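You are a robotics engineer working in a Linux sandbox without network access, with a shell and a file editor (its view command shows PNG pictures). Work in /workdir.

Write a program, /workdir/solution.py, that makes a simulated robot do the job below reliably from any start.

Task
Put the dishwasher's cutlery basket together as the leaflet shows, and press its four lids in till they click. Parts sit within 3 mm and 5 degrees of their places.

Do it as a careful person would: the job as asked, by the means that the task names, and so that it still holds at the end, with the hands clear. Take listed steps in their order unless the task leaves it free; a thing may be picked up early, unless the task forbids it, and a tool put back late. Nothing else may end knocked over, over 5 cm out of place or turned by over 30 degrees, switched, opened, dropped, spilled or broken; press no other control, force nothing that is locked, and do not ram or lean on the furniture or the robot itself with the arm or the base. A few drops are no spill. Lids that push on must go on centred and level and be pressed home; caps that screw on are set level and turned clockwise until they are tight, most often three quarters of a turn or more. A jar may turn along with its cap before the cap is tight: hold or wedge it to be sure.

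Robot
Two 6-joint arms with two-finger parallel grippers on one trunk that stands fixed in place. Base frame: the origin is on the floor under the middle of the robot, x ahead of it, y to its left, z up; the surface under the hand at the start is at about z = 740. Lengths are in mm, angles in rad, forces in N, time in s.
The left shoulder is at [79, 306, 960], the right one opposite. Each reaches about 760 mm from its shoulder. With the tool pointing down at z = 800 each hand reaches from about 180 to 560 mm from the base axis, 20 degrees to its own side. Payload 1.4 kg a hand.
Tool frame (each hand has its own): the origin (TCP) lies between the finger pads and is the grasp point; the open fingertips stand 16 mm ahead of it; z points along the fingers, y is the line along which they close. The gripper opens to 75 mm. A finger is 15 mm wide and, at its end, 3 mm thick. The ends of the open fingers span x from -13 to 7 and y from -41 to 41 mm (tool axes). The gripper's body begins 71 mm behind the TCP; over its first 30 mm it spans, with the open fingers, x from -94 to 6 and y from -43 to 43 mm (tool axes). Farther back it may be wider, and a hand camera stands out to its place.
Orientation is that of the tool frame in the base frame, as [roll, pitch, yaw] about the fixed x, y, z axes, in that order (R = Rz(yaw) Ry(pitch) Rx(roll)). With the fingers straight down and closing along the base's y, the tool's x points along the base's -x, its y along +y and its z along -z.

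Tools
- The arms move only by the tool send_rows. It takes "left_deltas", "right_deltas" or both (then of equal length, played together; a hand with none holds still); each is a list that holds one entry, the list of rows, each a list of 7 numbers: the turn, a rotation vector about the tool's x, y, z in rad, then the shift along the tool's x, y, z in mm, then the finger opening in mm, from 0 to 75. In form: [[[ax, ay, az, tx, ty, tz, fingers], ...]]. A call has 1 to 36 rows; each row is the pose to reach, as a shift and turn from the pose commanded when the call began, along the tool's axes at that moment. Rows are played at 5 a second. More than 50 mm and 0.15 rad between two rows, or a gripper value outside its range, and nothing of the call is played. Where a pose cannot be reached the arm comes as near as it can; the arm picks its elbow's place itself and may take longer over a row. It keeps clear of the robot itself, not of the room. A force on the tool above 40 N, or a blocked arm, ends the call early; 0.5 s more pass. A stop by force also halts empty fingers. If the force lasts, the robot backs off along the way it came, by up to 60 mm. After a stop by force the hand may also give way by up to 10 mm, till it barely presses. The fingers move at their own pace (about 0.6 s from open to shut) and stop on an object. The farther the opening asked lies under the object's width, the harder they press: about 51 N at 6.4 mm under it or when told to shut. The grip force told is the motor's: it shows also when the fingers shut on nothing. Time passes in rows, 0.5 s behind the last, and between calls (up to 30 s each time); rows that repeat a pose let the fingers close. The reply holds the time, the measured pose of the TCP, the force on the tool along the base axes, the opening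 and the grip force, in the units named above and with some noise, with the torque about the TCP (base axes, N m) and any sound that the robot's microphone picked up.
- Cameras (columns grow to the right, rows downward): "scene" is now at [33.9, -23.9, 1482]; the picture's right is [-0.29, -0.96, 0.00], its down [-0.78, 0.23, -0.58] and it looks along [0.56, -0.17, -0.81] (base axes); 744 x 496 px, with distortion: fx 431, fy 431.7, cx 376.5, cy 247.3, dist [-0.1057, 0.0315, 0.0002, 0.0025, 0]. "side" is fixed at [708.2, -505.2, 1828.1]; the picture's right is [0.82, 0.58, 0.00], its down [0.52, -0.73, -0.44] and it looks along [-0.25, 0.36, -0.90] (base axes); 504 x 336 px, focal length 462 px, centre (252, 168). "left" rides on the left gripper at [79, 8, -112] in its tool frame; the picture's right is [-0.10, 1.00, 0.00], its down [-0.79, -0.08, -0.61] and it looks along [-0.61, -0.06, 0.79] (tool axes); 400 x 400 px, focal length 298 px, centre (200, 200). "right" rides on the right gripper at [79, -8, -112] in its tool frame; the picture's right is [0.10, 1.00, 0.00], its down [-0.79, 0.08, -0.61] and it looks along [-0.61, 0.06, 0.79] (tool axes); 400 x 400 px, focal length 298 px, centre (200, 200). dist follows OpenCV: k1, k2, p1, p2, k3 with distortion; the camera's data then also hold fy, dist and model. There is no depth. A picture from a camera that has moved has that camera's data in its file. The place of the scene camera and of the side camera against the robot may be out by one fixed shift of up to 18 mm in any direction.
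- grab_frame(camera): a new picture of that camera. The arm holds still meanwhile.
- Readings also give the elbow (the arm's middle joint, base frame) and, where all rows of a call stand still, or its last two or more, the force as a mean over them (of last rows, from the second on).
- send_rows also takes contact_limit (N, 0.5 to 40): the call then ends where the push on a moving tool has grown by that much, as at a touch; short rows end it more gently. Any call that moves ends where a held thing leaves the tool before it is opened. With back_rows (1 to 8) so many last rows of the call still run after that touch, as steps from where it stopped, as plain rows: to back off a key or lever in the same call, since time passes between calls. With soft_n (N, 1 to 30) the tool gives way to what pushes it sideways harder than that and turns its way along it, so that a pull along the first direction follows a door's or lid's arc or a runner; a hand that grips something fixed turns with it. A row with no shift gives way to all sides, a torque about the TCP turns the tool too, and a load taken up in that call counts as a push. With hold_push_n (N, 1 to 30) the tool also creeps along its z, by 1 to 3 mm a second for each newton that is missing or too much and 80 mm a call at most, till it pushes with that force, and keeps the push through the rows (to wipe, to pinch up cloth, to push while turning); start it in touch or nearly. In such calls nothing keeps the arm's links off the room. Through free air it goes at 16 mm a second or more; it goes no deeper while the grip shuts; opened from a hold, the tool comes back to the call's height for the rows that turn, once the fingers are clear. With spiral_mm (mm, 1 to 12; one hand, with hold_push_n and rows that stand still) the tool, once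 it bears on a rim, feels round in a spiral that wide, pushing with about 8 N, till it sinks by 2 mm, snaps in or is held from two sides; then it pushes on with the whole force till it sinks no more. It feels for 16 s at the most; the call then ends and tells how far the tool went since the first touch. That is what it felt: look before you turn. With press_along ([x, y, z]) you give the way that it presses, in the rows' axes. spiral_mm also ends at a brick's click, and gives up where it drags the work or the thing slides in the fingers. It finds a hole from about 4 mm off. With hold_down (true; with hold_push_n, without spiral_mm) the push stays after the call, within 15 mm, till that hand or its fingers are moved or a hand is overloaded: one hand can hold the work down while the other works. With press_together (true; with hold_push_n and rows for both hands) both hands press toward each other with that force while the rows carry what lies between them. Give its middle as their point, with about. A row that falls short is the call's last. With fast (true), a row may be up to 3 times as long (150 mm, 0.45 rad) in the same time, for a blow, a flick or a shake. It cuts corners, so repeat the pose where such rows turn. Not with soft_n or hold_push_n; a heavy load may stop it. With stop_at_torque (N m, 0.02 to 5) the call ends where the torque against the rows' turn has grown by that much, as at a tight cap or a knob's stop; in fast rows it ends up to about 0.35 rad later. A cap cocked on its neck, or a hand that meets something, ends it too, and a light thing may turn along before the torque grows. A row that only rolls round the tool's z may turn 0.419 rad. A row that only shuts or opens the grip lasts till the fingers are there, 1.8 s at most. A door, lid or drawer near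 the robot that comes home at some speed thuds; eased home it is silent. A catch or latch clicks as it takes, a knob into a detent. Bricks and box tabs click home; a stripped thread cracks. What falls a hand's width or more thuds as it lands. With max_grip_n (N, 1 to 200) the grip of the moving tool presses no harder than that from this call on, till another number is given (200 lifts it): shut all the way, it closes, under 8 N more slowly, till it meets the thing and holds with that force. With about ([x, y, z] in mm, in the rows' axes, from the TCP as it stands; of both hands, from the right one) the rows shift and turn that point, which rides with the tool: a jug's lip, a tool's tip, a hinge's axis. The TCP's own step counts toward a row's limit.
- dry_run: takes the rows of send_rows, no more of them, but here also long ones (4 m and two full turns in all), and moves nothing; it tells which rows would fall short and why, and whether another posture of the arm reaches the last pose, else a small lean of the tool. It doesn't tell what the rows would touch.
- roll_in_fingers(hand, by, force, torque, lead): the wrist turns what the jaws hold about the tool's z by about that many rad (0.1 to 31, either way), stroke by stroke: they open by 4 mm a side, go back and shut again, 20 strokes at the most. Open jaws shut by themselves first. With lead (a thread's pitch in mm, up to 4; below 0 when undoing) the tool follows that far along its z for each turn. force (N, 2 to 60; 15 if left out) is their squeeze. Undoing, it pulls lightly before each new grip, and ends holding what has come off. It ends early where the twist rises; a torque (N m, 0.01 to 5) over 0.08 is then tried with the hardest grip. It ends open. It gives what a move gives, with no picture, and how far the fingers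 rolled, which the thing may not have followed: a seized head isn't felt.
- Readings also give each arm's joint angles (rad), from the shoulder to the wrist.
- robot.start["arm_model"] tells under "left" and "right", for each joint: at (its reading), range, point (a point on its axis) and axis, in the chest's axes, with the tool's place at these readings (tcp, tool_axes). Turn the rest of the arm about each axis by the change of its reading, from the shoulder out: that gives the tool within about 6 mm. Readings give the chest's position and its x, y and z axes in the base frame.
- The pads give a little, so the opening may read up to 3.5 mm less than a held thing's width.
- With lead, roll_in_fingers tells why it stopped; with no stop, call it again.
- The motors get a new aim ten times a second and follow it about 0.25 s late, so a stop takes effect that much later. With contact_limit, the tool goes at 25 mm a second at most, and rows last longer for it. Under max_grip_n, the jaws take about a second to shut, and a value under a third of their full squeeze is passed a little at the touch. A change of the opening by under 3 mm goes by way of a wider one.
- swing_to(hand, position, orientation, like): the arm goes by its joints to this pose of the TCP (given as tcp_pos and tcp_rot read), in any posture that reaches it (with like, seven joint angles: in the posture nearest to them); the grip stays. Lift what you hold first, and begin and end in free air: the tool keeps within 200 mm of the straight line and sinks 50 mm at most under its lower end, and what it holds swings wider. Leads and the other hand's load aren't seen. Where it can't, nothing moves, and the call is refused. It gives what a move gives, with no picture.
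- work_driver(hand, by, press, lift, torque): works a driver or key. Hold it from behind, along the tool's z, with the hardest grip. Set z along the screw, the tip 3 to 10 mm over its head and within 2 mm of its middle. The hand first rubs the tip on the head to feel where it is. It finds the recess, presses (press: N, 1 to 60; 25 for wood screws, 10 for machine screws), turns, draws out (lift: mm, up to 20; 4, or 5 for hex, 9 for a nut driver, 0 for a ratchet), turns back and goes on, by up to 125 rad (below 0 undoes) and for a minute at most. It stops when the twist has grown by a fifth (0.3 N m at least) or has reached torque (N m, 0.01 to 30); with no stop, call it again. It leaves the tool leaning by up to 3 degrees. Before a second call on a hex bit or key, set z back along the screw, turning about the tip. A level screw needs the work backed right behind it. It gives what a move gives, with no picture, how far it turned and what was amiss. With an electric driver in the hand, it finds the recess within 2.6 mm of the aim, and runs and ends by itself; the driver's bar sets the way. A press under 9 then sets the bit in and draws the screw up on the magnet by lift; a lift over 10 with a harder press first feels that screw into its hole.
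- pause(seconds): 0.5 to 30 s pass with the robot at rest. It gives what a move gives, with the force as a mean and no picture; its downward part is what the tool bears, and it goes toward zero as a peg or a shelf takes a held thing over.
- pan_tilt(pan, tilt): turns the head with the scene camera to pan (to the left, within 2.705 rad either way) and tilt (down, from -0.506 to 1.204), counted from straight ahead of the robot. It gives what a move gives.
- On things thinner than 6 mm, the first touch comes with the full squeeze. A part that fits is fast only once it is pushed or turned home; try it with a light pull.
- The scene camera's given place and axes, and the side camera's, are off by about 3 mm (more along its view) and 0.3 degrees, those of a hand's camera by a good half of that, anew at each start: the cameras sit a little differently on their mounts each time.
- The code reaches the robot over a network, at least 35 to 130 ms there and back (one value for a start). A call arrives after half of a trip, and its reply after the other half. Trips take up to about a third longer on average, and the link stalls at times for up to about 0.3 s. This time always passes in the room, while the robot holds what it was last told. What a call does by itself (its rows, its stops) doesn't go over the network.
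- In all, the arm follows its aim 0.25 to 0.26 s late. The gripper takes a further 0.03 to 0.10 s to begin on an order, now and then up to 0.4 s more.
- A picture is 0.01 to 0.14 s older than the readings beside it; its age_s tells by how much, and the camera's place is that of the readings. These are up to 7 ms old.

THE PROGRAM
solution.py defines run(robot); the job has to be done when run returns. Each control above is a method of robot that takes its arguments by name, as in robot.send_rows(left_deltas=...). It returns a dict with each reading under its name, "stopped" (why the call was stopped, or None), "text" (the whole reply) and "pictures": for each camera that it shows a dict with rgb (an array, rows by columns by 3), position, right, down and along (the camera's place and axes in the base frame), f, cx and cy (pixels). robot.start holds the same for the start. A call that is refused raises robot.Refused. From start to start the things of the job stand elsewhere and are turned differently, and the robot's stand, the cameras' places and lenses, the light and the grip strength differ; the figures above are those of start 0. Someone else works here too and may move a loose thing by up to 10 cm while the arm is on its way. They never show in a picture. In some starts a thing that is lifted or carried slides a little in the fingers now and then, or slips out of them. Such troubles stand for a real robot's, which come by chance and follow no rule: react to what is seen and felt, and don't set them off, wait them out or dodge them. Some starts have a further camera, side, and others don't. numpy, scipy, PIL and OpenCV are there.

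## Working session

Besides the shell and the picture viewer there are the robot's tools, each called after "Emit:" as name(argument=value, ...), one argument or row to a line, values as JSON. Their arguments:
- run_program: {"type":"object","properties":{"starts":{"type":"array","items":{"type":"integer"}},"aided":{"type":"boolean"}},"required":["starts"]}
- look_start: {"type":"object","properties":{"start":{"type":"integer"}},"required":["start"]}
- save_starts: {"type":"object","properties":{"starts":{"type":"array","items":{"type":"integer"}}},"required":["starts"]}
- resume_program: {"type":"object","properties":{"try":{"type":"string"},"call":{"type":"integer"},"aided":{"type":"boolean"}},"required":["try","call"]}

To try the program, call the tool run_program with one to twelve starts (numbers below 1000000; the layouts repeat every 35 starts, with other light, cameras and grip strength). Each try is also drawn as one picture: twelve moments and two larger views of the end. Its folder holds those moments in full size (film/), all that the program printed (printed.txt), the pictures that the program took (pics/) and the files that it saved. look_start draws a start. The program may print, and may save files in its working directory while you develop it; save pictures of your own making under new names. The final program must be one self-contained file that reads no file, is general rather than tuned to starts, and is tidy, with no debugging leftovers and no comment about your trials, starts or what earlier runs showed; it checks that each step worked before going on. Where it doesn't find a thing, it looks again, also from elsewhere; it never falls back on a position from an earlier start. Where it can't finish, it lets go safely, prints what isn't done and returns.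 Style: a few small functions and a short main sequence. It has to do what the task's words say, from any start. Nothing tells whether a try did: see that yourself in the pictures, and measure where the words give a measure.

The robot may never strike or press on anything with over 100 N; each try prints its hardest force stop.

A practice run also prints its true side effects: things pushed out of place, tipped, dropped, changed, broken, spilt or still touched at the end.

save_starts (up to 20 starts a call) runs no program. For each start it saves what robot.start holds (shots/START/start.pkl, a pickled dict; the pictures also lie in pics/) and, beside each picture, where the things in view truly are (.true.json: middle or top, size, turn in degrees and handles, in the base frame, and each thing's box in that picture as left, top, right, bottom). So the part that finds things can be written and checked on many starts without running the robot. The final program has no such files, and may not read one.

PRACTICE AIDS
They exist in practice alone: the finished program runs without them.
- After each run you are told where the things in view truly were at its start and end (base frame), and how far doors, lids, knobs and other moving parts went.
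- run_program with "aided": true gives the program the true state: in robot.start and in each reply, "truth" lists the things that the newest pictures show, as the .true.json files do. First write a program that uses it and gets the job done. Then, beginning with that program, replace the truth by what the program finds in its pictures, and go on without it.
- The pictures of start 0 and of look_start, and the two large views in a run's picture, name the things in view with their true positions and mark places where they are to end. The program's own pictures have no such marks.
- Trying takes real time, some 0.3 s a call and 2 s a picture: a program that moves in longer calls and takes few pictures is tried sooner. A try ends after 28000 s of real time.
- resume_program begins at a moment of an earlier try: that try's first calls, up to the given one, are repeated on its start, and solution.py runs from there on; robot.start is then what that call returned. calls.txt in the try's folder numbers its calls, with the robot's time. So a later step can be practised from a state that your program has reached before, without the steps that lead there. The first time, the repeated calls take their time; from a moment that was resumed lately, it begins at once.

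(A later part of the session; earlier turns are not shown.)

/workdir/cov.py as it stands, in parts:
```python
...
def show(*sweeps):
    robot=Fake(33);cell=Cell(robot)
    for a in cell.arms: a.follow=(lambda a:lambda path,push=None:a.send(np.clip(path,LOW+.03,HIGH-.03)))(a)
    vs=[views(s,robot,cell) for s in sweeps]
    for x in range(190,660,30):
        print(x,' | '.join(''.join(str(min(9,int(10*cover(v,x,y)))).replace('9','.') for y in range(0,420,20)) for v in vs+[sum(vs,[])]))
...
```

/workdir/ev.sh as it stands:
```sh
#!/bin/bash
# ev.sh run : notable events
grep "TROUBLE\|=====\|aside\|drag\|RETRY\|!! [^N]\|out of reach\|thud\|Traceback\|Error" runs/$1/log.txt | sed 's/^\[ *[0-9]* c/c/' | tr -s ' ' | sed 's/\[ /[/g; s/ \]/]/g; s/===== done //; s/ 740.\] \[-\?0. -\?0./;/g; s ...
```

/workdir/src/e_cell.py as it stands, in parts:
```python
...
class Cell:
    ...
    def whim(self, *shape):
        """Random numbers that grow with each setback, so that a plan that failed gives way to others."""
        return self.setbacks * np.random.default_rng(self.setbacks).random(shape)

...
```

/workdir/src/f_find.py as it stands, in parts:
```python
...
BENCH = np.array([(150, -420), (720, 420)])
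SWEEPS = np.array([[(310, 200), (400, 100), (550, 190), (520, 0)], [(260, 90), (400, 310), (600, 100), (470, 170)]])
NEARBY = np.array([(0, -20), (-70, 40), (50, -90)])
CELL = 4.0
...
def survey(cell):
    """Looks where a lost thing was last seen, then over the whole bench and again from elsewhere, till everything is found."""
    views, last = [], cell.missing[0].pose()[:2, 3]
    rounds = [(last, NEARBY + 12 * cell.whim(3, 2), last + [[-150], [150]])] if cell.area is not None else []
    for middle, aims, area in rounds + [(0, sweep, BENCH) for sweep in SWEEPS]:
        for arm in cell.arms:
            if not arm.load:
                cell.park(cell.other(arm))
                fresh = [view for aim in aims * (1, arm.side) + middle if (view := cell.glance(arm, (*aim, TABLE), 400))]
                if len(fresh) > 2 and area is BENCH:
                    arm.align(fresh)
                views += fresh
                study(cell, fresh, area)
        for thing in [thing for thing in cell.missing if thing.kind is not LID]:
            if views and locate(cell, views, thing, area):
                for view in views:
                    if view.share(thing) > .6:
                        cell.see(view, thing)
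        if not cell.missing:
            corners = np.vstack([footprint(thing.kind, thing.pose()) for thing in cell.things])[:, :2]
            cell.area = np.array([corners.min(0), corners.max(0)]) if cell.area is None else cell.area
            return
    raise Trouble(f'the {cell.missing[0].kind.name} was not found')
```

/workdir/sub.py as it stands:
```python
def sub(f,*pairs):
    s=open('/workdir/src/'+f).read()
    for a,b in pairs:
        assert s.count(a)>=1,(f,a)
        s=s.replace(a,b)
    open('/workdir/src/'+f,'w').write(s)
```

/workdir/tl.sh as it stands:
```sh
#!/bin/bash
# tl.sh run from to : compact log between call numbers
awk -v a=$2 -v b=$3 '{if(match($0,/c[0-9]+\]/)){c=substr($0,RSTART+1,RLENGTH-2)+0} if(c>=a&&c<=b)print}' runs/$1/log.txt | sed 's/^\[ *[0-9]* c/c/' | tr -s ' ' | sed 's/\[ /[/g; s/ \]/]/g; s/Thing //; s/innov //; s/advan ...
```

```bash
cd /workdir && python3 - <<'E'
from sub import sub
sub('f_find.py',("""SWEEPS = np.array([[(310, 200), (400, 100), (550, 190), (520, 0)], [(260, 90), (400, 310), (600, 100), (470, 170)]])
NEARBY = np.array([(0, -20), (-70, 40), (50, -90)])""","""SWEEPS = [(310, 200), (400, 100), (550, 190), (520, 0)], [(260, 90), (260, 230), (220, 320), (400, 310), (470, 170), (600, 100)]
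NEARBY = [(0, -20), (-70, 40), (50, -90)]"""),
("""    rounds = [(last, NEARBY + 12 * cell.whim(3, 2), last + [[-150], [150]])] if cell.area is not None else []
    for middle, aims, area in rounds + [(0, sweep, BENCH) for sweep in SWEEPS]:
""","""    rounds = [(last, NEARBY, last + [[-150], [150]])] if cell.area is not None else []
    for middle, aims, area in rounds + [(0, sweep, BENCH) for sweep in SWEEPS]:
        aims = aims + 7 * (2 * cell.whim(len(aims), 2) - cell.setbacks)
"""))
E
cat > t44.py <<'E'
from cov import *
show(*SWEEPS)
E
python3 t44.py; ./build.sh devtools.py exp4.py; cat t42.py t43.py fl.py exp9.py
```

```text
190 666666666666543210000 | 677777777777777777765 | 677777777777777777765
220 ............876643210 | ..................875 | ..................875
250 ...............876542 | ....................7 | ....................7
280 ..................775 | ....................7 | ....................7
310 ........88.........86 | ..................... | .....................
340 .........88........86 | ..................... | .....................
370 ...................86 | ..................... | .....................
400 ...................76 | ..................... | .....................
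430 ...................76 | ..................... | .....................
460 ...................75 | ..................... | .....................
490 ...................75 | ..................... | .....................
520 ...................75 | ...................8. | ...................8.
550 ...................75 | ..................77. | ...................7.
580 ...................76 | ..................763 | ...................76
610 ........877........86 | ..................763 | ...................86
640 ........8678.......87 | 88................000 | ...................87
from fl import *
for p in sorted(glob.glob(f'runs/{sys.argv[2] if sys.argv[2:] else "036"}_*/fallen_{sys.argv[1]}*.pkl')):
    cell,views,kind,d=fallen(p);t0=time.time();mid=(0,0,kind.solids[-1][1,2]/2)
    desc=lambda q:f'{apply(q,mid).round(0)} {np.degrees(np.arccos(q[2,2])):.0f}'
    th=Thing(cell.belief,kind);th.put(d['last']);cell.missing.append(th)
    ok=locate(cell,views,th,None)
    print(p[14:-18],[(t['centre'],t['tilt']) for t in d['truth'] if t['tilt']>3],f'{time.time()-t0:.0f}s',ok and desc(th.pose()),end=' ')
    if ok:
        parts=[Part(kind,th,None,w) for w in both_ways(np.eye(4))];t0=time.time()
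        sp=[i for i in empty_seats(cell,kind) if th.pose()[2,2]>.55 and seating_plan(cell,parts,i)]
        pl=list(plans(cell,parts,FALLEN[kind],shift(z=100)@both_ways(th.pose())[:,None]))
        m=next(((x,m) for x in pl if (m:=meeting(cell,x[0],kind,x[2]))),None)
        print('direct',sp,'face',len(pl),m and (m[0][0].name,fmt(th.pose()@m[0][1].pose@m[0][2]),'meet',fmt(m[1][0]),m[1][2][0,3].round()),f'{time.time()-t0:.0f}s',end='')
    print(flush=True)
    if ok and not m:
        for arm in cell.arms:
            for part in parts:
                place=th.pose()@part.pose;r=room(arm,lifted(place),FALLEN[kind])
                if (r>.03).any(): print('   ',arm.name,[(i,round(r[i],2),round(cell.leeway(arm,place@backed(kind,g,[12,20,45]),opening_for(kind,g),[th]))) for i,g in enumerate(FALLEN[kind]) if r[i]>.03])
from fl import *
ims=[]
for p in sys.argv[1:]:
    cell,views,kind,d=fallen(f'runs/{p}.pkl')
    print(p,len(views),d['last'][:3,3].round(),[(t['centre'],t['tilt']) for t in d['truth'] if t['tilt']>3])
    ims.append(np.hstack([draw(v,[],k=1) for v in (views*4)[:4]]))
save('v/a.png',np.vstack(ims))
import os
os.environ['OPENBLAS_NUM_THREADS']='1'
from core import *
import core,sys,glob,types
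core.LOG=lambda *a:None;core.SHOW=lambda *a:None
class R0:
    def __init__(s): s.start=pickle.load(open('/workdir/shots/0/start.pkl','rb'))
def fallen(path):
    d=pickle.load(open(path,'rb'));cell=Cell(R0());cell.belief.x,cell.belief.cov,cell.area=d['x'],d['cov'],d['area']
    for a,m,q in zip(cell.arms,d['mounts'],d['qs']): a.mount,a.q,a.aim,a.width=m,q,q,0.;a.opening=0.
    for name,filled,origin,row in d['things']:
        t=next(t for t in cell.missing if t.row==row);t.filled,t.origin=filled,origin;cell.missing.remove(t);cell.things.append(t)
    views=[]
    for v in d['views']:
        a=cell.arms[v['arm']=='right'];w=View(v,a);w.q=v['q'];views.append(w)
    return cell,views,K[d['kind']],d
if __name__=='__main__':
    ims=[]
    for p in sorted(glob.glob(f'runs/{sys.argv[1]}_*/fallen_{sys.argv[2]}.pkl')):
        cell,views,kind,d=fallen(p);v=views[3 if sys.argv[2]=='handle' else 0]
        im=np.ascontiguousarray(draw(v,[],k=.8));cv2.putText(im,p.split('/')[1][9:],(5,15),0,.5,(255,0,0));ims.append(im)
    while len(ims)%4: ims.append(ims[0]*0)
    save(f'v/{sys.argv[2]}.png',np.vstack([np.hstack(ims[i:i+4]) for i in range(0,len(ims),4)]))


DROP=dict(kinds=(DIVIDER,HANDLE),upto=4)
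def dump(cell,views,name,extra):
    pickle.dump(dict(x=cell.belief.x,cov=cell.belief.cov,mounts=[a.mount for a in cell.arms],qs=[a.q for a in cell.arms],area=cell.area,
        things=[(t.kind.name,t.filled,t.origin,t.row) for t in cell.things],
        views=[dict(rgb=v.rgb,f=v.focal,cx=v.centre[0]+.5,cy=v.centre[1]+.5,q=v.q,arm=v.arm.name) for v in views],**extra),open(name+'.pkl','wb'))
def run(robot):
    spy=Spy(robot);cell=Cell(spy);out=[];G=globals()
    rng=np.random.default_rng(int(abs(robot.start['left_tcp_pos'][0]*1000+robot.start['right_tcp_pos'][1]*77)))
    plan={DIVIDER:rng.integers(3),HANDLE:0};armed=[None];_take,_locate,_due=take,locate,still_due;given_up=set();dumps=collections.Counter()
    def take2(cell,arm,part,grip,b):
        if part.kind in DROP['kinds'] and part.seat is not None:
            if plan[part.kind]==0: armed[0]=[arm,int(rng.random()>.35),rng.uniform(.25,1)]
            plan[part.kind]-=1
        _take(cell,arm,part,grip,b)
    def locate2(cell,views,thing,area):
        if thing.kind in PLATES:
            t=[t for t in spy.grab_frame(camera='scene').get('truth',[]) if 'basket '+thing.kind.name in t['name']]
            if not dumps[thing.kind]: out.append(str([(x['centre'],x['tilt']) for x in t if x['tilt']>3]))
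            if dumps[thing.kind]<3: dump(cell,views,f'fallen_{thing.kind.name}{dumps[thing.kind]}',dict(last=thing.pose(),truth=t,kind=thing.kind.name))
            dumps[thing.kind]+=1
        return _locate(cell,views,thing,area)
    send=spy.__getattr__('send_rows')
    def send2(**k):
        if armed[0] and armed[0][0].load:
            arm,skip,frac=armed[0];armed[0][1]-=1
            if not skip:
                armed[0]=None;key=arm.name+'_deltas';rows=k[key][0];rows=rows[:max(int(len(rows)*frac),3)]
                for r in rows[-2:]: r[6]=8.
                send(**{key:[rows]});r=send(**{key:[[[0.]*7]*3]});r['stopped']='staged';LOG('DROP',skip,frac);return r
        return send(**k)
    spy.send_rows=send2
    G['take'],G['locate']=take2,locate2
    G['still_due']=lambda cell:[k for k in _due(cell) if k not in given_up and (k is not LID or DROP['upto']>4)]
    try:
        for _ in range(100):
            if not still_due(cell): break
            kind=still_due(cell)[0]
            if cell.setbacks>3:
                out.append(f'GAVE UP {kind.name}');finish(cell);given_up.add(kind);G['drag_plan']=lambda cell:None;cell.setbacks=0;cell.failed.clear();armed[0]=None
                cell.missing=[t for t in cell.missing if t.kind not in PLATES];continue
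            try:
                before=len(cell.basket.filled);held=[a.load for a in cell.arms];step(cell)
                if len(cell.basket.filled)>before: out.append('+'+kind.name[0])
                elif kind in PLATES and dumps[kind] and held!=[a.load for a in cell.arms]: out+=[a.name[0].upper()+('face' if face_on(kind,a.load.grip) else '') for a in cell.arms if a.load]
            except (Trouble,robot.Refused) as t:
                out.append('<'+re.sub('the |divider |handle ','',str(t))+'>');LOG('TROUBLE',t);cell.setbacks+=1
                with contextlib.suppress(Trouble): back_off(cell)
        finish(cell)
    except Exception as e:
        out.append(repr(e));LOG(traceback.format_exc())
    LOG('RESULT',' '.join(out))
```

```bash
cd /workdir && cat sl.py; python3 sl.py | tail -40 | cut -c1-220; grep -l "slipped" runs/0[2-4]*/printed.txt
```

```text
import glob,re,sys,collections,numpy as np
rows=[]
for p in sorted(glob.glob('runs/0[2-3]*/log.txt')):
    kind=None;first=False
    for l in open(p):
        if '] grasp' in l: kind=l.split('grasp')[1].split()[0];first=True
        if '] gauge' in l:
            v=np.array([float(x) for x in re.search(r'gauge \[([^\]]*)\]',l).group(1).split()])
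            if first and (abs(v[1])>5 or abs(v[5])>4): print(p[5:-8],kind,v[[1,3,5]].round(1),l.split()[-1])
            if first: rows.append((p,kind))
            first=False
        if 'slipped' in l: print(p[5:-8],'SLIP',l.strip()[:80])
print(collections.Counter(k for _,k in rows))
028_start27 rack [4.6 1.  5. ] 2.1
028_start29 lid [-5.3  0.7 -2.2] 22.9
028_start36 lid [-16.8   2.6   3.3] 22.6
028_start68 SLIP [ 268 c142] TROUBLE the handle slipped out of the right hand
029_start1016 lid [-7.   0.9  1.1] 5.8
029_start1021 rack [ 3.  -1.   4.4] 2.3
029_start1021 rack [ 0.6 -0.6  4.7] 2.2
034_start1 stand [ 0.6 -0.4  5.1] 9.0
034_start1015 stand [ 1.6  3.7 -4.1] 8.9
034_start24 stand [ 2.7  3.2 12.4] 9.0
034_start27 SLIP [ 336 c204] RESULT B(-1,1)(-1,0)(0,0) <B the stand is not where it was> A(0,0)(4
035_start1 SLIP [ 449 c330] TROUBLE the handle slipped out of the right hand
035_start1 SLIP raise Trouble(f'the {self.load.kind.name} slipped out of the {self.name} hand')
035_start1 SLIP <run_path>.Trouble: the handle slipped out of the right hand
035_start1 SLIP [ 449 c330] RESULT B -0/-0 -1/-0; A -0/-0 -2/-0; B -1/-0 -1/2; A -1/0 -2/-1; B -
035_start1015 basket [ 1.9  5.1 -4.5] 8.9
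036_start1015 stand [ 5.  -1.8  0.4] 2.3
036_start24 stand [ 4.4  8.7 13.6] 1.8
037_start1029 rack [ 4.9 -0.8  4.4] 2.1
037_start1029 rack [ 4.3 -0.   4.7] 2.2
037_start1032 rack [ 7.3 -0.9  4.1] 2.0
037_start1033 stand [ 7.7  3.9 13.4] 2.4
038_start1032 rack [ 3.3 -0.4  4.8] 2.3
038_start1032 stand [ 9.9  2.2 15.2] 1.9
038_start1039 stand [ 4.2  2.5 10.4] 2.0
038_start1043 rack [4.2 0.1 6.6] 2.2
Counter({'lid': 368, 'rack': 254, 'stand': 121, 'basket': 52})
runs/028_start68/printed.txt
runs/039_start1051/printed.txt
```

Emit:
run_program(
  starts=[68,1073,1074,1075,1076,1077,1078,1079,1080,1081,1082,1083],
)

```text
start 68: the program ran to its end; ended at 558 s after 325 calls; force stops 0; side effects: none; picture: runs/044_start68/film.png
truly, at the start (base frame, mm): dishwasher cutlery basket middle [445.0, -48.0, 787.0], turned 62.0 degrees; basket divider middle [331.0, 235.0, 787.0], turned -17.0 degrees; basket divider middle [320.0, 196.0, 787.0], turned -17.0 degrees; basket divider middle [308.0, 158.0, 787.0], turned -17.0 degrees; basket handle middle [395.0, -230.0, 813.0], turned -9.0 degrees; slotted basket lid middle [205.0, 223.0, 751.0], turned 71.0 degrees; slotted basket lid middle [238.0, 33.0, 751.0], turned 162.0 degrees; slotted basket lid middle [233.0, -96.0, 751.0], turned 38.0 degrees; slotted basket lid middle [231.0, -214.0, 751.0], turned 36.0 degrees; handle stand middle [395.0, -230.0, 751.0], turned -9.0 degrees; divider stand middle [320.0, 196.0, 751.0], turned -17.0 degrees; bamboo linen tray middle [400.0, -455.0, 762.0], turned -90.0 degrees; spacer ring middle [400.0, 303.0, 744.0], turned -90.0 degrees; track shoe middle [460.0, 303.0, 746.0], turned -90.0 degrees; spacer ring middle [400.0, 361.0, 744.0],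 turned -90.0 degrees; toothed window arm middle [308.0, 380.0, 746.0], turned -93.0 degrees
truly, at the end (base frame, mm): dishwasher cutlery basket middle [438.0, -39.0, 787.0], turned 63.0 degrees; basket divider middle [460.0, 4.0, 785.0], turned -27.0 degrees; basket divider middle [437.0, -40.0, 785.0], turned -27.0 degrees; basket divider middle [415.0, -83.0, 785.0], turned -27.0 degrees; basket handle middle [438.0, -40.0, 811.0], turned 63.0 degrees; slotted basket lid middle [438.0, -98.0, 838.0], turned -117.0 degrees; slotted basket lid middle [485.0, -6.0, 838.0], turned -117.0 degrees; slotted basket lid middle [391.0, -73.0, 838.0], turned -117.0 degrees; slotted basket lid middle [437.0, 19.0, 838.0], turned -117.0 degrees; toothed window arm middle [224.0, 380.0, 746.0], turned -88.0 degrees; toothed window arm middle [308.0, 380.0, 746.0], turned -93.0 degrees; gear cover middle [228.0, 551.0, 752.0], turned -90.0 degrees; bamboo linen tray middle [400.0, -455.0, 762.0], turned -90.0 degrees; spacer ring middle [400.0, 361.0, 744.0], turned -90.0 degrees; spacer ring middle [400.0, 303.0, 744.0], turned -90.0 degrees; thumb nut middle [325.0, 566.0, 747.0], turned -90.0 degrees
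the basket is put together
767 s

start 1073: the program ran to its end; ended at 527 s after 303 calls; force stops 0; side effects: none; picture: runs/044_start1073/film.png
truly, at the start (base frame, mm): dishwasher cutlery basket middle [533.0, -107.0, 787.0], turned 177.0 degrees; basket divider middle [545.0, 137.0, 787.0], turned -3.0 degrees; basket divider middle [542.0, 97.0, 787.0], turned -3.0 degrees; basket divider middle [540.0, 57.0, 787.0], turned -3.0 degrees; basket handle middle [503.0, -284.0, 813.0], turned -3.0 degrees; slotted basket lid middle [402.0, 89.0, 751.0], turned 152.0 degrees; slotted basket lid middle [344.0, -25.0, 751.0], turned -146.0 degrees; slotted basket lid middle [335.0, -152.0, 751.0], turned 82.0 degrees; slotted basket lid middle [316.0, -318.0, 751.0], turned 75.0 degrees; gear cover middle [328.0, 451.0, 752.0], turned -90.0 degrees; toothed window arm middle [324.0, 280.0, 746.0], turned -88.0 degrees; bronze foot bearing middle [425.0, 406.0, 746.0], turned -90.0 degrees; thumb nut middle [425.0, 466.0, 747.0], turned -90.0 degrees; toothed window arm middle [408.0, 280.0, 746.0], turned -93.0 degrees; handle stand middle [503.0, -284.0, 751.0], turned -3.0 degrees; gear top plate middle [328.0, 651.0, 748.0], turned -92.0 degrees
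truly, at the end (base frame, mm): dishwasher cutlery basket middle [426.0, -107.0, 787.0], turned -149.0 degrees; basket divider middle [384.0, -132.0, 785.0], turned -59.0 degrees; basket divider middle [426.0, -107.0, 785.0], turned -59.0 degrees; basket divider middle [469.0, -82.0, 785.0], turned -59.0 degrees; basket handle middle [427.0, -106.0, 811.0], turned 31.0 degrees; slotted basket lid middle [369.0, -110.0, 838.0], turned 31.0 degrees; slotted basket lid middle [457.0, -57.0, 838.0], turned -148.0 degrees; slotted basket lid middle [484.0, -103.0, 838.0], turned -149.0 degrees; slotted basket lid middle [396.0, -156.0, 838.0], turned 31.0 degrees; gear cover middle [328.0, 451.0, 752.0], turned -90.0 degrees; toothed window arm middle [324.0, 280.0, 746.0], turned -88.0 degrees; bronze foot bearing middle [425.0, 406.0, 746.0], turned -90.0 degrees; thumb nut middle [425.0, 466.0, 747.0], turned -90.0 degrees; toothed window arm middle [408.0, 280.0, 746.0], turned -93.0 degrees; handle stand middle [503.0, -285.0, 751.0], turned -3.0 degrees; gear top plate middle [328.0, 651.0, 748.0], turned -92.0 degrees
the basket is put together
747 s

start 1074: the program ran to its end; ended at 551 s after 287 calls; force stops 0; side effects: none; picture: runs/044_start1074/film.png
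truly, at the start (base frame, mm): dishwasher cutlery basket middle [615.0, -19.0, 787.0], turned 20.0 degrees; basket divider middle [553.0, 218.0, 787.0], turned 0.0 degrees; basket divider middle [553.0, 178.0, 787.0], turned 0.0 degrees; basket divider middle [553.0, 138.0, 787.0], turned 0.0 degrees; basket handle middle [545.0, -178.0, 813.0], turned 14.0 degrees; slotted basket lid middle [435.0, 283.0, 751.0], turned -60.0 degrees; slotted basket lid middle [421.0, 127.0, 751.0], turned -171.0 degrees; slotted basket lid middle [437.0, -26.0, 751.0], turned -90.0 degrees; slotted basket lid middle [399.0, -173.0, 751.0], turned -105.0 degrees; toothed window arm middle [424.0, 430.0, 746.0], turned -88.0 degrees; gear cover middle [428.0, 601.0, 752.0], turned -90.0 degrees; toothed window arm middle [508.0, 430.0, 746.0], turned -93.0 degrees; handle stand middle [545.0, -178.0, 751.0], turned 14.0 degrees; bronze foot bearing middle [525.0, 556.0, 746.0], turned -90.0 degrees; thumb nut middle [525.0, 616.0, 747.0], turned -90.0 degrees; spacer ring middle [600.0, 411.0, 744.0], turned -90.0 degrees
truly, at the end (base frame, mm): dishwasher cutlery basket middle [459.0, -12.0, 787.0], turned 77.0 degrees; basket divider middle [470.0, 36.0, 785.0], turned -13.0 degrees; basket divider middle [459.0, -12.0, 785.0], turned -13.0 degrees; basket divider middle [448.0, -59.0, 785.0], turned -13.0 degrees; basket handle middle [459.0, -12.0, 811.0], turned 77.0 degrees; slotted basket lid middle [435.0, 283.0, 751.0], turned -60.0 degrees; slotted basket lid middle [395.0, -183.0, 751.0], turned 90.0 degrees; slotted basket lid middle [554.0, 308.0, 751.0], turned -1.0 degrees; slotted basket lid middle [655.0, 288.0, 751.0], turned -90.0 degrees; handle stand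 middle [545.0, -178.0, 751.0], turned 14.0 degrees; divider stand middle [553.0, 179.0, 751.0], turned -1.0 degrees; bamboo linen tray middle [600.0, -405.0, 762.0], turned -90.0 degrees
trouble: the basket is not where it was
trouble: the right arm was stopped on its way
trouble: the right arm was stopped on its way
trouble: the right arm was stopped on its way
trouble: the right arm was stopped on its way
trouble: the right arm was stopped on its way
trouble: the right arm was stopped on its way
trouble: the right arm was stopped on its way
trouble: the right arm was stopped on its way
not put in: lid, lid, lid, lid
773 s

start 1075: the program ran to its end; ended at 520 s after 302 calls; force stops 0; side effects: none; picture: runs/044_start1075/film.png
truly, at the start (base frame, mm): dishwasher cutlery basket middle [472.0, -119.0, 787.0], turned -144.0 degrees; basket divider middle [551.0, 128.0, 787.0], turned -11.0 degrees; basket divider middle [543.0, 89.0, 787.0], turned -11.0 degrees; basket divider middle [536.0, 50.0, 787.0], turned -11.0 degrees; basket handle middle [610.0, -319.0, 813.0], turned 0.0 degrees; slotted basket lid middle [327.0, 108.0, 751.0], turned -104.0 degrees; slotted basket lid middle [270.0, -36.0, 751.0], turned -105.0 degrees; slotted basket lid middle [295.0, -157.0, 751.0], turned 50.0 degrees; slotted basket lid middle [274.0, -292.0, 751.0], turned -174.0 degrees; gear cover middle [278.0, 451.0, 752.0], turned -90.0 degrees; bronze foot bearing middle [375.0, 406.0, 746.0], turned -90.0 degrees; thumb nut middle [375.0, 466.0, 747.0], turned -90.0 degrees; toothed window arm middle [274.0, 280.0, 746.0], turned -88.0 degrees; toothed window arm middle [357.0, 280.0, 746.0], turned -93.0 degrees; spacer ring middle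 [450.0, 261.0, 744.0], turned -90.0 degrees; spacer ring middle [450.0, 203.0, 744.0], turned -90.0 degrees
truly, at the end (base frame, mm): dishwasher cutlery basket middle [446.0, -84.0, 787.0], turned -119.0 degrees; basket divider middle [470.0, -41.0, 785.0], turned -29.0 degrees; basket divider middle [446.0, -84.0, 785.0], turned -29.0 degrees; basket divider middle [422.0, -127.0, 785.0], turned -29.0 degrees; basket handle middle [446.0, -84.0, 811.0], turned 61.0 degrees; slotted basket lid middle [397.0, -116.0, 838.0], turned 61.0 degrees; slotted basket lid middle [444.0, -142.0, 838.0], turned 61.0 degrees; slotted basket lid middle [494.0, -52.0, 838.0], turned -119.0 degrees; slotted basket lid middle [448.0, -26.0, 838.0], turned -119.0 degrees; gear cover middle [278.0, 451.0, 752.0], turned -90.0 degrees; bronze foot bearing middle [375.0, 406.0, 746.0], turned -90.0 degrees; toothed window arm middle [274.0, 280.0, 746.0], turned -88.0 degrees; thumb nut middle [375.0, 466.0, 747.0], turned -90.0 degrees; toothed window arm middle [357.0, 280.0, 746.0], turned -93.0 degrees; bamboo linen tray middle [450.0, -555.0, 762.0], turned -90.0 degrees; spacer ring middle [450.0, 261.0, 744.0], turned -90.0 degrees
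the basket is put together
703 s

start 1076: the program ran to its end; ended at 512 s after 297 calls; force stops 0; side effects: none; picture: runs/044_start1076/film.png
truly, at the start (base frame, mm): dishwasher cutlery basket middle [485.0, -10.0, 787.0], turned -90.0 degrees; basket divider middle [488.0, 259.0, 787.0], turned 3.0 degrees; basket divider middle [490.0, 219.0, 787.0], turned 3.0 degrees; basket divider middle [493.0, 179.0, 787.0], turned 3.0 degrees; basket handle middle [464.0, -181.0, 813.0], turned 2.0 degrees; slotted basket lid middle [299.0, 266.0, 751.0], turned 141.0 degrees; slotted basket lid middle [343.0, 94.0, 751.0], turned -147.0 degrees; slotted basket lid middle [310.0, -21.0, 751.0], turned 16.0 degrees; slotted basket lid middle [286.0, -177.0, 751.0], turned 33.0 degrees; toothed window arm middle [274.0, 430.0, 746.0], turned -88.0 degrees; toothed window arm middle [358.0, 430.0, 746.0], turned -93.0 degrees; gear cover middle [278.0, 601.0, 752.0], turned -90.0 degrees; bronze foot bearing middle [375.0, 556.0, 746.0], turned -90.0 degrees; spacer ring middle [450.0, 411.0, 744.0], turned -90.0 degrees; thumb nut middle [375.0, 616.0, 747.0], turned -90.0 degrees; handle stand middle [464.0, -181.0, 751.0], turned 2.0 degrees
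truly, at the end (base frame, mm): dishwasher cutlery basket middle [476.0, -10.0, 787.0], turned -91.0 degrees; basket divider middle [477.0, 39.0, 785.0], turned -1.0 degrees; basket divider middle [476.0, -10.0, 785.0], turned -1.0 degrees; basket divider middle [474.0, -60.0, 785.0], turned -1.0 degrees; basket handle middle [476.0, -10.0, 811.0], turned 89.0 degrees; slotted basket lid middle [504.0, 41.0, 838.0], turned 89.0 degrees; slotted basket lid middle [450.0, 42.0, 838.0], turned -91.0 degrees; slotted basket lid middle [501.0, -62.0, 838.0], turned -91.0 degrees; slotted basket lid middle [448.0, -61.0, 838.0], turned -92.0 degrees; toothed window arm middle [274.0, 430.0, 746.0], turned -88.0 degrees; toothed window arm middle [358.0, 430.0, 746.0], turned -93.0 degrees; bamboo linen tray middle [450.0, -405.0, 762.0], turned -90.0 degrees; gear cover middle [278.0, 601.0, 752.0], turned -90.0 degrees; divider stand middle [490.0, 220.0, 751.0], turned 3.0 degrees; handle stand middle [464.0, -181.0, 751.0], turned 2.0 degrees
the basket is put together
755 s

start 1077: the program ran to its end; ended at 564 s after 318 calls; force stops 0; side effects: none; picture: runs/044_start1077/film.png
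truly, at the start (base frame, mm): dishwasher cutlery basket middle [508.0, -134.0, 787.0], turned 11.0 degrees; basket divider middle [570.0, 197.0, 787.0], turned -2.0 degrees; basket divider middle [568.0, 157.0, 787.0], turned -2.0 degrees; basket divider middle [566.0, 117.0, 787.0], turned -2.0 degrees; basket handle middle [519.0, -296.0, 813.0], turned -15.0 degrees; slotted basket lid middle [341.0, 2.0, 751.0], turned 170.0 degrees; slotted basket lid middle [471.0, 22.0, 751.0], turned -151.0 degrees; slotted basket lid middle [330.0, -93.0, 751.0], turned -171.0 degrees; slotted basket lid middle [335.0, -286.0, 751.0], turned -155.0 degrees; gear cover middle [328.0, 501.0, 752.0], turned -90.0 degrees; toothed window arm middle [323.0, 330.0, 746.0], turned -88.0 degrees; toothed window arm middle [407.0, 330.0, 746.0], turned -93.0 degrees; bronze foot bearing middle [425.0, 456.0, 746.0], turned -90.0 degrees; thumb nut middle [425.0, 516.0, 747.0], turned -90.0 degrees; handle stand middle [519.0, -296.0, 751.0], turned -15.0 degrees; spacer ring middle [500.0, 311.0, 744.0], turned -90.0 degrees
truly, at the end (base frame, mm): dishwasher cutlery basket middle [412.0, -103.0, 787.0], turned 12.0 degrees; basket divider middle [363.0, -113.0, 785.0], turned -78.0 degrees; basket divider middle [412.0, -102.0, 785.0], turned -78.0 degrees; basket divider middle [459.0, -92.0, 785.0], turned -78.0 degrees; basket handle middle [412.0, -103.0, 811.0], turned 12.0 degrees; slotted basket lid middle [367.0, -139.0, 838.0], turned 13.0 degrees; slotted basket lid middle [456.0, -66.0, 838.0], turned -168.0 degrees; slotted basket lid middle [356.0, -87.0, 838.0], turned -168.0 degrees; slotted basket lid middle [467.0, -118.0, 838.0], turned 12.0 degrees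; toothed window arm middle [323.0, 330.0, 746.0], turned -88.0 degrees; gear cover middle [328.0, 501.0, 752.0], turned -90.0 degrees; toothed window arm middle [407.0, 330.0, 746.0], turned -93.0 degrees; thumb nut middle [425.0, 516.0, 747.0], turned -90.0 degrees; bamboo linen tray middle [500.0, -505.0, 762.0], turned -90.0 degrees; handle stand middle [518.0, -297.0, 751.0], turned -15.0 degrees; gear top plate middle [328.0, 701.0, 748.0], turned -92.0 degrees
the basket is put together
773 s

start 1078: the program ran to its end; ended at 656 s after 376 calls; force stops 0; side effects: none; picture: runs/044_start1078/film.png
truly, at the start (base frame, mm): dishwasher cutlery basket middle [512.0, 26.0, 787.0], turned -172.0 degrees; basket divider middle [515.0, 344.0, 787.0], turned 3.0 degrees; basket divider middle [517.0, 304.0, 787.0], turned 3.0 degrees; basket divider middle [519.0, 264.0, 787.0], turned 3.0 degrees; basket handle middle [491.0, -136.0, 813.0], turned -15.0 degrees; slotted basket lid middle [359.0, 333.0, 751.0], turned -149.0 degrees; slotted basket lid middle [384.0, 225.0, 751.0], turned -156.0 degrees; slotted basket lid middle [322.0, 90.0, 751.0], turned 75.0 degrees; slotted basket lid middle [317.0, -148.0, 751.0], turned 172.0 degrees; handle stand middle [491.0, -136.0, 751.0], turned -15.0 degrees; divider stand middle [517.0, 304.0, 751.0], turned 3.0 degrees; spacer ring middle [500.0, 403.0, 744.0], turned -90.0 degrees; toothed window arm middle [324.0, 480.0, 746.0], turned -88.0 degrees; toothed window arm middle [408.0, 480.0, 746.0], turned -93.0 degrees; track shoe middle [560.0, 403.0, 746.0], turned -90.0 degrees; spacer ring middle [500.0, 461.0, 744.0], turned -90.0 degrees
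truly, at the end (base frame, mm): dishwasher cutlery basket middle [450.0, 27.0, 787.0], turned -179.0 degrees; basket divider middle [401.0, 26.0, 785.0], turned -89.0 degrees; basket divider middle [450.0, 27.0, 785.0], turned -89.0 degrees; basket divider middle [500.0, 28.0, 785.0], turned -89.0 degrees; basket handle middle [450.0, 27.0, 811.0], turned 1.0 degrees; slotted basket lid middle [502.0, 1.0, 838.0], turned 1.0 degrees; slotted basket lid middle [398.0, 53.0, 838.0], turned -179.0 degrees; slotted basket lid middle [501.0, 55.0, 838.0], turned -179.0 degrees; slotted basket lid middle [399.0, 0.0, 838.0], turned -180.0 degrees; toothed window arm middle [324.0, 480.0, 746.0], turned -88.0 degrees; toothed window arm middle [408.0, 480.0, 746.0], turned -93.0 degrees; spacer ring middle [500.0, 403.0, 744.0], turned -90.0 degrees; bamboo linen tray middle [500.0, -355.0, 762.0], turned -90.0 degrees; spacer ring middle [500.0, 461.0, 744.0], turned -90.0 degrees; gear cover middle [328.0, 651.0, 752.0], turned -90.0 degrees; bronze foot bearing middle [425.0, 606.0, 746.0], turned -90.0 degrees
trouble: the lid is not where it was
the basket is put together
876 s

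start 1079: the program ran to its end; ended at 533 s after 314 calls; force stops 0; side effects: none; picture: runs/044_start1079/film.png
truly, at the start (base frame, mm): dishwasher cutlery basket middle [556.0, 90.0, 787.0], turned -103.0 degrees; basket divider middle [545.0, 346.0, 787.0], turned 9.0 degrees; basket divider middle [552.0, 307.0, 787.0], turned 9.0 degrees; basket divider middle [558.0, 267.0, 787.0], turned 9.0 degrees; basket handle middle [599.0, -125.0, 813.0], turned -4.0 degrees; slotted basket lid middle [346.0, 295.0, 751.0], turned 63.0 degrees; slotted basket lid middle [366.0, 135.0, 751.0], turned -82.0 degrees; slotted basket lid middle [337.0, -7.0, 751.0], turned 69.0 degrees; slotted basket lid middle [421.0, -7.0, 751.0], turned 91.0 degrees; toothed window arm middle [324.0, 480.0, 746.0], turned -88.0 degrees; gear cover middle [328.0, 651.0, 752.0], turned -90.0 degrees; toothed window arm middle [408.0, 480.0, 746.0], turned -93.0 degrees; bronze foot bearing middle [425.0, 606.0, 746.0], turned -90.0 degrees; thumb nut middle [425.0, 666.0, 747.0], turned -90.0 degrees; spacer ring middle [500.0, 461.0, 744.0], turned -90.0 degrees; spacer ring middle [500.0, 403.0, 744.0], turned -90.0 degrees
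truly, at the end (base frame, mm): dishwasher cutlery basket middle [493.0, 82.0, 787.0], turned -106.0 degrees; basket divider middle [505.0, 129.0, 785.0], turned -16.0 degrees; basket divider middle [492.0, 82.0, 785.0], turned -16.0 degrees; basket divider middle [479.0, 34.0, 785.0], turned -16.0 degrees; basket handle middle [492.0, 82.0, 811.0], turned 74.0 degrees; slotted basket lid middle [481.0, 139.0, 838.0], turned 75.0 degrees; slotted basket lid middle [532.0, 124.0, 838.0], turned -105.0 degrees; slotted basket lid middle [505.0, 25.0, 838.0], turned 75.0 degrees; slotted basket lid middle [453.0, 39.0, 838.0], turned 75.0 degrees; toothed window arm middle [324.0, 480.0, 746.0], turned -88.0 degrees; toothed window arm middle [408.0, 480.0, 746.0], turned -93.0 degrees; spacer ring middle [500.0, 403.0, 744.0], turned -90.0 degrees; spacer ring middle [500.0, 461.0, 744.0], turned -90.0 degrees; bamboo linen tray middle [500.0, -355.0, 762.0], turned -90.0 degrees; gear cover middle [328.0, 651.0, 752.0], turned -90.0 degrees; bronze foot bearing middle [425.0, 606.0, 746.0], turned -90.0 degrees
the basket is put together
781 s

start 1080: the program ran to its end; ended at 570 s after 316 calls; force stops 0; side effects: none; picture: runs/044_start1080/film.png
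truly, at the start (base frame, mm): dishwasher cutlery basket middle [519.0, -68.0, 787.0], turned -86.0 degrees; basket divider middle [476.0, 176.0, 787.0], turned -17.0 degrees; basket divider middle [465.0, 138.0, 787.0], turned -17.0 degrees; basket divider middle [453.0, 99.0, 787.0], turned -17.0 degrees; basket handle middle [497.0, -283.0, 813.0], turned 28.0 degrees; slotted basket lid middle [342.0, 107.0, 751.0], turned 58.0 degrees; slotted basket lid middle [371.0, -13.0, 751.0], turned -167.0 degrees; slotted basket lid middle [387.0, -154.0, 751.0], turned -75.0 degrees; slotted basket lid middle [284.0, -125.0, 751.0], turned -103.0 degrees; gear cover middle [328.0, 501.0, 752.0], turned -90.0 degrees; toothed window arm middle [323.0, 330.0, 746.0], turned -88.0 degrees; bronze foot bearing middle [425.0, 456.0, 746.0], turned -90.0 degrees; toothed window arm middle [407.0, 330.0, 746.0], turned -93.0 degrees; thumb nut middle [425.0, 516.0, 747.0], turned -90.0 degrees; handle stand middle [497.0, -283.0, 751.0], turned 28.0 degrees; spacer ring middle [500.0, 311.0, 744.0], turned -90.0 degrees
truly, at the end (base frame, mm): dishwasher cutlery basket middle [456.0, -95.0, 787.0], turned -119.0 degrees; basket divider middle [480.0, -53.0, 785.0], turned -29.0 degrees; basket divider middle [457.0, -95.0, 785.0], turned -29.0 degrees; basket divider middle [433.0, -138.0, 785.0], turned -29.0 degrees; basket handle middle [457.0, -95.0, 811.0], turned 61.0 degrees; slotted basket lid middle [505.0, -63.0, 838.0], turned 61.0 degrees; slotted basket lid middle [458.0, -37.0, 838.0], turned -119.0 degrees; slotted basket lid middle [455.0, -153.0, 838.0], turned 61.0 degrees; slotted basket lid middle [408.0, -127.0, 838.0], turned -119.0 degrees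; toothed window arm middle [323.0, 330.0, 746.0], turned -88.0 degrees; gear cover middle [328.0, 501.0, 752.0], turned -90.0 degrees; toothed window arm middle [407.0, 330.0, 746.0], turned -93.0 degrees; bronze foot bearing middle [425.0, 456.0, 746.0], turned -90.0 degrees; thumb nut middle [425.0, 516.0, 747.0], turned -90.0 degrees; bamboo linen tray middle [500.0, -505.0, 762.0], turned -90.0 degrees; spacer ring middle [500.0, 311.0, 744.0], turned -90.0 degrees
the basket is put together
827 s

start 1081: the program ran to its end; ended at 530 s after 307 calls; force stops 0; side effects: none; picture: runs/044_start1081/film.png
truly, at the start (base frame, mm): dishwasher cutlery basket middle [522.0, 8.0, 787.0], turned -80.0 degrees; basket divider middle [527.0, 252.0, 787.0], turned -29.0 degrees; basket divider middle [507.0, 216.0, 787.0], turned -29.0 degrees; basket divider middle [488.0, 181.0, 787.0], turned -29.0 degrees; basket handle middle [464.0, -163.0, 813.0], turned 13.0 degrees; slotted basket lid middle [338.0, 243.0, 751.0], turned 157.0 degrees; slotted basket lid middle [274.0, 136.0, 751.0], turned 136.0 degrees; slotted basket lid middle [335.0, 6.0, 751.0], turned 64.0 degrees; slotted basket lid middle [289.0, -180.0, 751.0], turned -5.0 degrees; toothed window arm middle [274.0, 430.0, 746.0], turned -88.0 degrees; toothed window arm middle [358.0, 430.0, 746.0], turned -93.0 degrees; gear cover middle [278.0, 601.0, 752.0], turned -90.0 degrees; bronze foot bearing middle [375.0, 556.0, 746.0], turned -90.0 degrees; thumb nut middle [375.0, 616.0, 747.0], turned -90.0 degrees; spacer ring middle [450.0, 411.0, 744.0], turned -90.0 degrees; spacer ring middle [450.0, 353.0, 744.0], turned -90.0 degrees
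truly, at the end (base frame, mm): dishwasher cutlery basket middle [483.0, 5.0, 787.0], turned -90.0 degrees; basket divider middle [483.0, 55.0, 785.0], turned 0.0 degrees; basket divider middle [483.0, 5.0, 785.0], turned 0.0 degrees; basket divider middle [483.0, -44.0, 785.0], turned 0.0 degrees; basket handle middle [483.0, 5.0, 811.0], turned 90.0 degrees; slotted basket lid middle [456.0, 57.0, 838.0], turned 91.0 degrees; slotted basket lid middle [510.0, 57.0, 838.0], turned -90.0 degrees; slotted basket lid middle [510.0, -46.0, 838.0], turned 90.0 degrees; slotted basket lid middle [457.0, -46.0, 838.0], turned -90.0 degrees; toothed window arm middle [274.0, 430.0, 746.0], turned -88.0 degrees; toothed window arm middle [358.0, 430.0, 746.0], turned -93.0 degrees; gear cover middle [278.0, 601.0, 752.0], turned -90.0 degrees; spacer ring middle [450.0, 411.0, 744.0], turned -90.0 degrees; bronze foot bearing middle [375.0, 556.0, 746.0], turned -90.0 degrees; bamboo linen tray middle [450.0, -405.0, 762.0], turned -90.0 degrees; spacer ring middle [450.0, 353.0, 744.0], turned -90.0 degrees
the basket is put together
770 s

start 1082: the program ran to its end; ended at 506 s after 295 calls; force stops 0; side effects: none; picture: runs/044_start1082/film.png
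truly, at the start (base frame, mm): dishwasher cutlery basket middle [438.0, -80.0, 787.0], turned -96.0 degrees; basket divider middle [497.0, 169.0, 787.0], turned 7.0 degrees; basket divider middle [502.0, 129.0, 787.0], turned 7.0 degrees; basket divider middle [507.0, 90.0, 787.0], turned 7.0 degrees; basket handle middle [546.0, -291.0, 813.0], turned 9.0 degrees; slotted basket lid middle [350.0, 169.0, 751.0], turned 92.0 degrees; slotted basket lid middle [296.0, -46.0, 751.0], turned 112.0 degrees; slotted basket lid middle [283.0, -149.0, 751.0], turned 1.0 degrees; slotted basket lid middle [274.0, -272.0, 751.0], turned -169.0 degrees; gear cover middle [278.0, 501.0, 752.0], turned -90.0 degrees; toothed window arm middle [274.0, 330.0, 746.0], turned -88.0 degrees; toothed window arm middle [358.0, 330.0, 746.0], turned -93.0 degrees; bronze foot bearing middle [375.0, 456.0, 746.0], turned -90.0 degrees; thumb nut middle [375.0, 516.0, 747.0], turned -90.0 degrees; spacer ring middle [450.0, 311.0, 744.0], turned -90.0 degrees; spacer ring middle [450.0, 253.0, 744.0], turned -90.0 degrees
truly, at the end (base frame, mm): dishwasher cutlery basket middle [432.0, -77.0, 787.0], turned -95.0 degrees; basket divider middle [436.0, -29.0, 785.0], turned -5.0 degrees; basket divider middle [432.0, -78.0, 785.0], turned -5.0 degrees; basket divider middle [428.0, -127.0, 785.0], turned -5.0 degrees; basket handle middle [432.0, -77.0, 811.0], turned 85.0 degrees; slotted basket lid middle [410.0, -24.0, 838.0], turned 85.0 degrees; slotted basket lid middle [401.0, -127.0, 838.0], turned -95.0 degrees; slotted basket lid middle [454.0, -131.0, 838.0], turned -95.0 degrees; slotted basket lid middle [463.0, -28.0, 838.0], turned 85.0 degrees; toothed window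 arm middle [274.0, 330.0, 746.0], turned -88.0 degrees; gear cover middle [278.0, 501.0, 752.0], turned -90.0 degrees; toothed window arm middle [358.0, 330.0, 746.0], turned -93.0 degrees; bronze foot bearing middle [375.0, 456.0, 746.0], turned -90.0 degrees; thumb nut middle [375.0, 516.0, 747.0], turned -90.0 degrees; spacer ring middle [450.0, 311.0, 744.0], turned -90.0 degrees; bamboo linen tray middle [450.0, -505.0, 762.0], turned -90.0 degrees
the basket is put together
742 s

start 1083: the program ran to its end; ended at 625 s after 355 calls; force stops 0; side effects: none; picture: runs/044_start1083/film.png
truly, at the start (base frame, mm): dishwasher cutlery basket middle [445.0, -48.0, 787.0], turned 62.0 degrees; basket divider middle [331.0, 235.0, 787.0], turned -17.0 degrees; basket divider middle [320.0, 196.0, 787.0], turned -17.0 degrees; basket divider middle [308.0, 158.0, 787.0], turned -17.0 degrees; basket handle middle [395.0, -230.0, 813.0], turned -9.0 degrees; slotted basket lid middle [205.0, 223.0, 751.0], turned 71.0 degrees; slotted basket lid middle [238.0, 33.0, 751.0], turned 162.0 degrees; slotted basket lid middle [233.0, -96.0, 751.0], turned 38.0 degrees; slotted basket lid middle [231.0, -214.0, 751.0], turned 36.0 degrees; divider stand middle [320.0, 196.0, 751.0], turned -17.0 degrees; handle stand middle [395.0, -230.0, 751.0], turned -9.0 degrees; spacer ring middle [400.0, 303.0, 744.0], turned -90.0 degrees; track shoe middle [460.0, 303.0, 746.0], turned -90.0 degrees; spacer ring middle [400.0, 361.0, 744.0], turned -90.0 degrees; toothed window arm middle [308.0, 380.0, 746.0], turned -93.0 degrees; track shoe middle [460.0, 361.0, 746.0], turned -90.0 degrees
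truly, at the end (base frame, mm): dishwasher cutlery basket middle [436.0, -40.0, 787.0], turned 64.0 degrees; basket divider middle [458.0, 4.0, 785.0], turned -26.0 degrees; basket divider middle [437.0, -40.0, 785.0], turned -26.0 degrees; basket divider middle [414.0, -84.0, 785.0], turned -26.0 degrees; basket handle middle [437.0, -40.0, 811.0], turned 64.0 degrees; slotted basket lid middle [435.0, 18.0, 838.0], turned -117.0 degrees; slotted basket lid middle [483.0, -6.0, 838.0], turned -116.0 degrees; slotted basket lid middle [389.0, -74.0, 838.0], turned -116.0 degrees; slotted basket lid middle [437.0, -98.0, 838.0], turned 64.0 degrees; toothed window arm middle [224.0, 380.0, 746.0], turned -88.0 degrees; toothed window arm middle [308.0, 380.0, 746.0], turned -93.0 degrees; gear cover middle [228.0, 551.0, 752.0], turned -90.0 degrees; bamboo linen tray middle [400.0, -455.0, 762.0], turned -90.0 degrees; divider stand middle [320.0, 198.0, 751.0], turned -17.0 degrees; track shoe middle [460.0, 361.0, 746.0], turned -90.0 degrees; handle stand middle [394.0, -232.0, 751.0], turned -9.0 degrees
the basket is put together
835 s
```

```bash
cd /workdir; ./ev.sh 044_start1074 110; ./tl.sh 044_start1074 240 290 230 | grep -v " see#" | tail -42
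```

```text
c18] drag right [615.2 -17.5; 20.] -> [460. -25.; 75.] lids 3 ease [0.23]|c33] aside [415.6 166.; 180.] [416. 165.3 739.7] [-0.1 -0.1 180.]|c51] aside [555.6 306.; 0.] [556.6 306.5 743.7] [-0. -0.2 0.]|c68] aside [655.6 286.; -90.] [655.7 286.5 739.7] [-0. 0.1 -90.]|c119] divider 0|c151] divider 1|c186] divider 2|c221] handle 3|c238] aside [395.6 -184.; -90.] [395.3 -184. 737.5] [-0.2 -0. -90.]|c251] T basket is not where it was|c261] !! None ['right : row 13 (row 13: the arm would meet the other arm; short by 13.0 mm and 0.017 rad)']|c261] T right arm was stopped on its way|c263] !! None ['right : row 12 (row 12: the arm would meet the other arm; short by 18.0 mm and 0.035 rad)', 't|c263] T right arm was stopped on its way|c265] !! None ['right : row 18 (row 18: the arm would meet the other arm; short by 7.0 mm and 0.017 rad)', 'th|c265] T right arm was stopped on its way|c267] !! None ['right : row 16 (row 16: the arm would meet the other arm; short by 25.0 mm and 0.052 rad)']|c267] T right arm was stopped on its way|c269] !! None ['right : row 20 (row 20: the arm would meet the other arm; short by 9.0 mm and 0.017 rad)']|c269] T right arm was stopped on its way|c271] !! None ['right : row 23 (row 23: the arm would meet the other arm; short by 11.0 mm and 0.035 rad)']|c271] T right arm was stopped on its way|c273] !! None ['right : row 15 (row 15: the arm would meet the other arm; short by 20.0 mm and 0.052 rad)']|c273] T right arm was stopped on its way|c275] !! None ['right : row 21 (row 21: the arm would meet the other arm; short by 25.0 mm and 0.052 rad)']|c275] T right arm was stopped on its way|c277] !! None ['left : row 1 (row 1: the arm would meet the other arm; short by 25.0 mm and 0.052 rad)']|c278] !! None ['right : row 2 (row 2: the arm would meet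 the other arm; short by 7.0 mm and 0.0 rad)']|c283] aside [395.6 -184.; -90.] [396. -184.8 740.5] [-0. -0. -90.2]|
c258] travel left [388.4 -20.9 965.2] [-180. 15. 136.7] spare 61.7
c260] found basket [461.2 -12.2 740.] [0. -0. 76.9] 56 0.29
c260] travel right [482.2 -71.4 965.2] [176.3 28.6 165.2] spare -3.4
c261] !! None ['right hand out of reach, approached as far as the arm can: row 13 (row 13: the arm would meet the other arm; short by 13.0 mm and 0.017 rad)']
c261] TROUBLE the right arm was stopped on its way
c262] gauge [0.04 0.12 -0.08 -0.13 -0.06 -0.41] width 6.6
c262] travel right [482.4 -71.4 965.] [176.3 29.2 165.1] spare -5.8
c263] !! None ['right hand out of reach, approached as far as the arm can: row 12 (row 12: the arm would meet the other arm; short by 18.0 mm and 0.035 rad)', 'the left forearm leant on something, up to 6 N']
c263] TROUBLE the right arm was stopped on its way
c264] gauge [-0.04 0.26 -0.04 -0.18 -0.04 -0.52] width 6.6
c264] travel right [482.4 -71.4 964.9] [176.4 29.3 165.2] spare -6.6
c265] !! None ['right hand out of reach, approached as far as the arm can: row 18 (row 18: the arm would meet the other arm; short by 7.0 mm and 0.017 rad)', 'the left forearm leant on something, up to 6 N']
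c265] TROUBLE the right arm was stopped on its way
c266] gauge [-0.1 0.33 -0.02 -0.18 -0.03 -0.48] width 6.6
c266] travel right [482.4 -71.4 964.9] [176.5 29.4 165.2] spare -9.8
c267] !! None ['right hand out of reach, approached as far as the arm can: row 16 (row 16: the arm would meet the other arm; short by 25.0 mm and 0.052 rad)']
c267] TROUBLE the right arm was stopped on its way
c268] gauge [-0.1 0.33 -0.02 -0.18 -0.03 -0.48] width 6.6
c268] travel right [482.4 -71.4 964.9] [176.5 29.4 165.2] spare -7.2
c269] !! None ['right hand out of reach, approached as far as the arm can: row 20 (row 20: the arm would meet the other arm; short by 9.0 mm and 0.017 rad)']
c269] TROUBLE the right arm was stopped on its way
c270] gauge [-0.1 0.33 -0.02 -0.18 -0.03 -0.48] width 6.6
c270] travel right [482.4 -71.4 964.9] [176.5 29.4 165.2] spare -4.7
c271] !! None ['right hand out of reach, approached as far as the arm can: row 23 (row 23: the arm would meet the other arm; short by 11.0 mm and 0.035 rad)']
c271] TROUBLE the right arm was stopped on its way
c272] gauge [-0.1 0.33 -0.02 -0.18 -0.03 -0.48] width 6.6
c272] travel right [482.4 -71.4 964.9] [176.5 29.4 165.2] spare -8.7
c273] !! None ['right hand out of reach, approached as far as the arm can: row 15 (row 15: the arm would meet the other arm; short by 20.0 mm and 0.052 rad)']
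c273] TROUBLE the right arm was stopped on its way
c274] gauge [-0.1 0.33 -0.02 -0.18 -0.03 -0.48] width 6.6
c274] travel right [482.4 -71.4 964.9] [176.5 29.4 165.2] spare -8.7
c275] !! None ['right hand out of reach, approached as far as the arm can: row 21 (row 21: the arm would meet the other arm; short by 25.0 mm and 0.052 rad)']
c275] TROUBLE the right arm was stopped on its way
c276] gauge [-0.1 0.33 -0.02 -0.18 -0.03 -0.48] width 6.6
c276] travel left [260. 400. 1000.] [180. 0. 180.] spare -7.3
c277] !! None ['left hand out of reach, approached as far as the arm can: row 1 (row 1: the arm would meet the other arm; short by 25.0 mm and 0.052 rad)']
c278] !! None ['right hand out of reach, approached as far as the arm can: row 2 (row 2: the arm would meet the other arm; short by 7.0 mm and 0.0 rad)']
c278] travel right [396.2 -184. 815.2] [-179.9 21.3 180.] spare -29.7
c281] gauge [-0.08 0.16 -0.08 0.02 -0.05 -0.55] width 6.6
c283] p 0 short 2.5 err [-0. -0.01 -0.15 0.78 0.38 2.5] z 0.5
c283] aside [395.6 -184. 740.] [0. 0. -90.] [396. -184.8 740.5] [-0. -0. -90.2]
c286] travel right [260. -400. 1000.] [180. 0. 180.] spare 0.0
```

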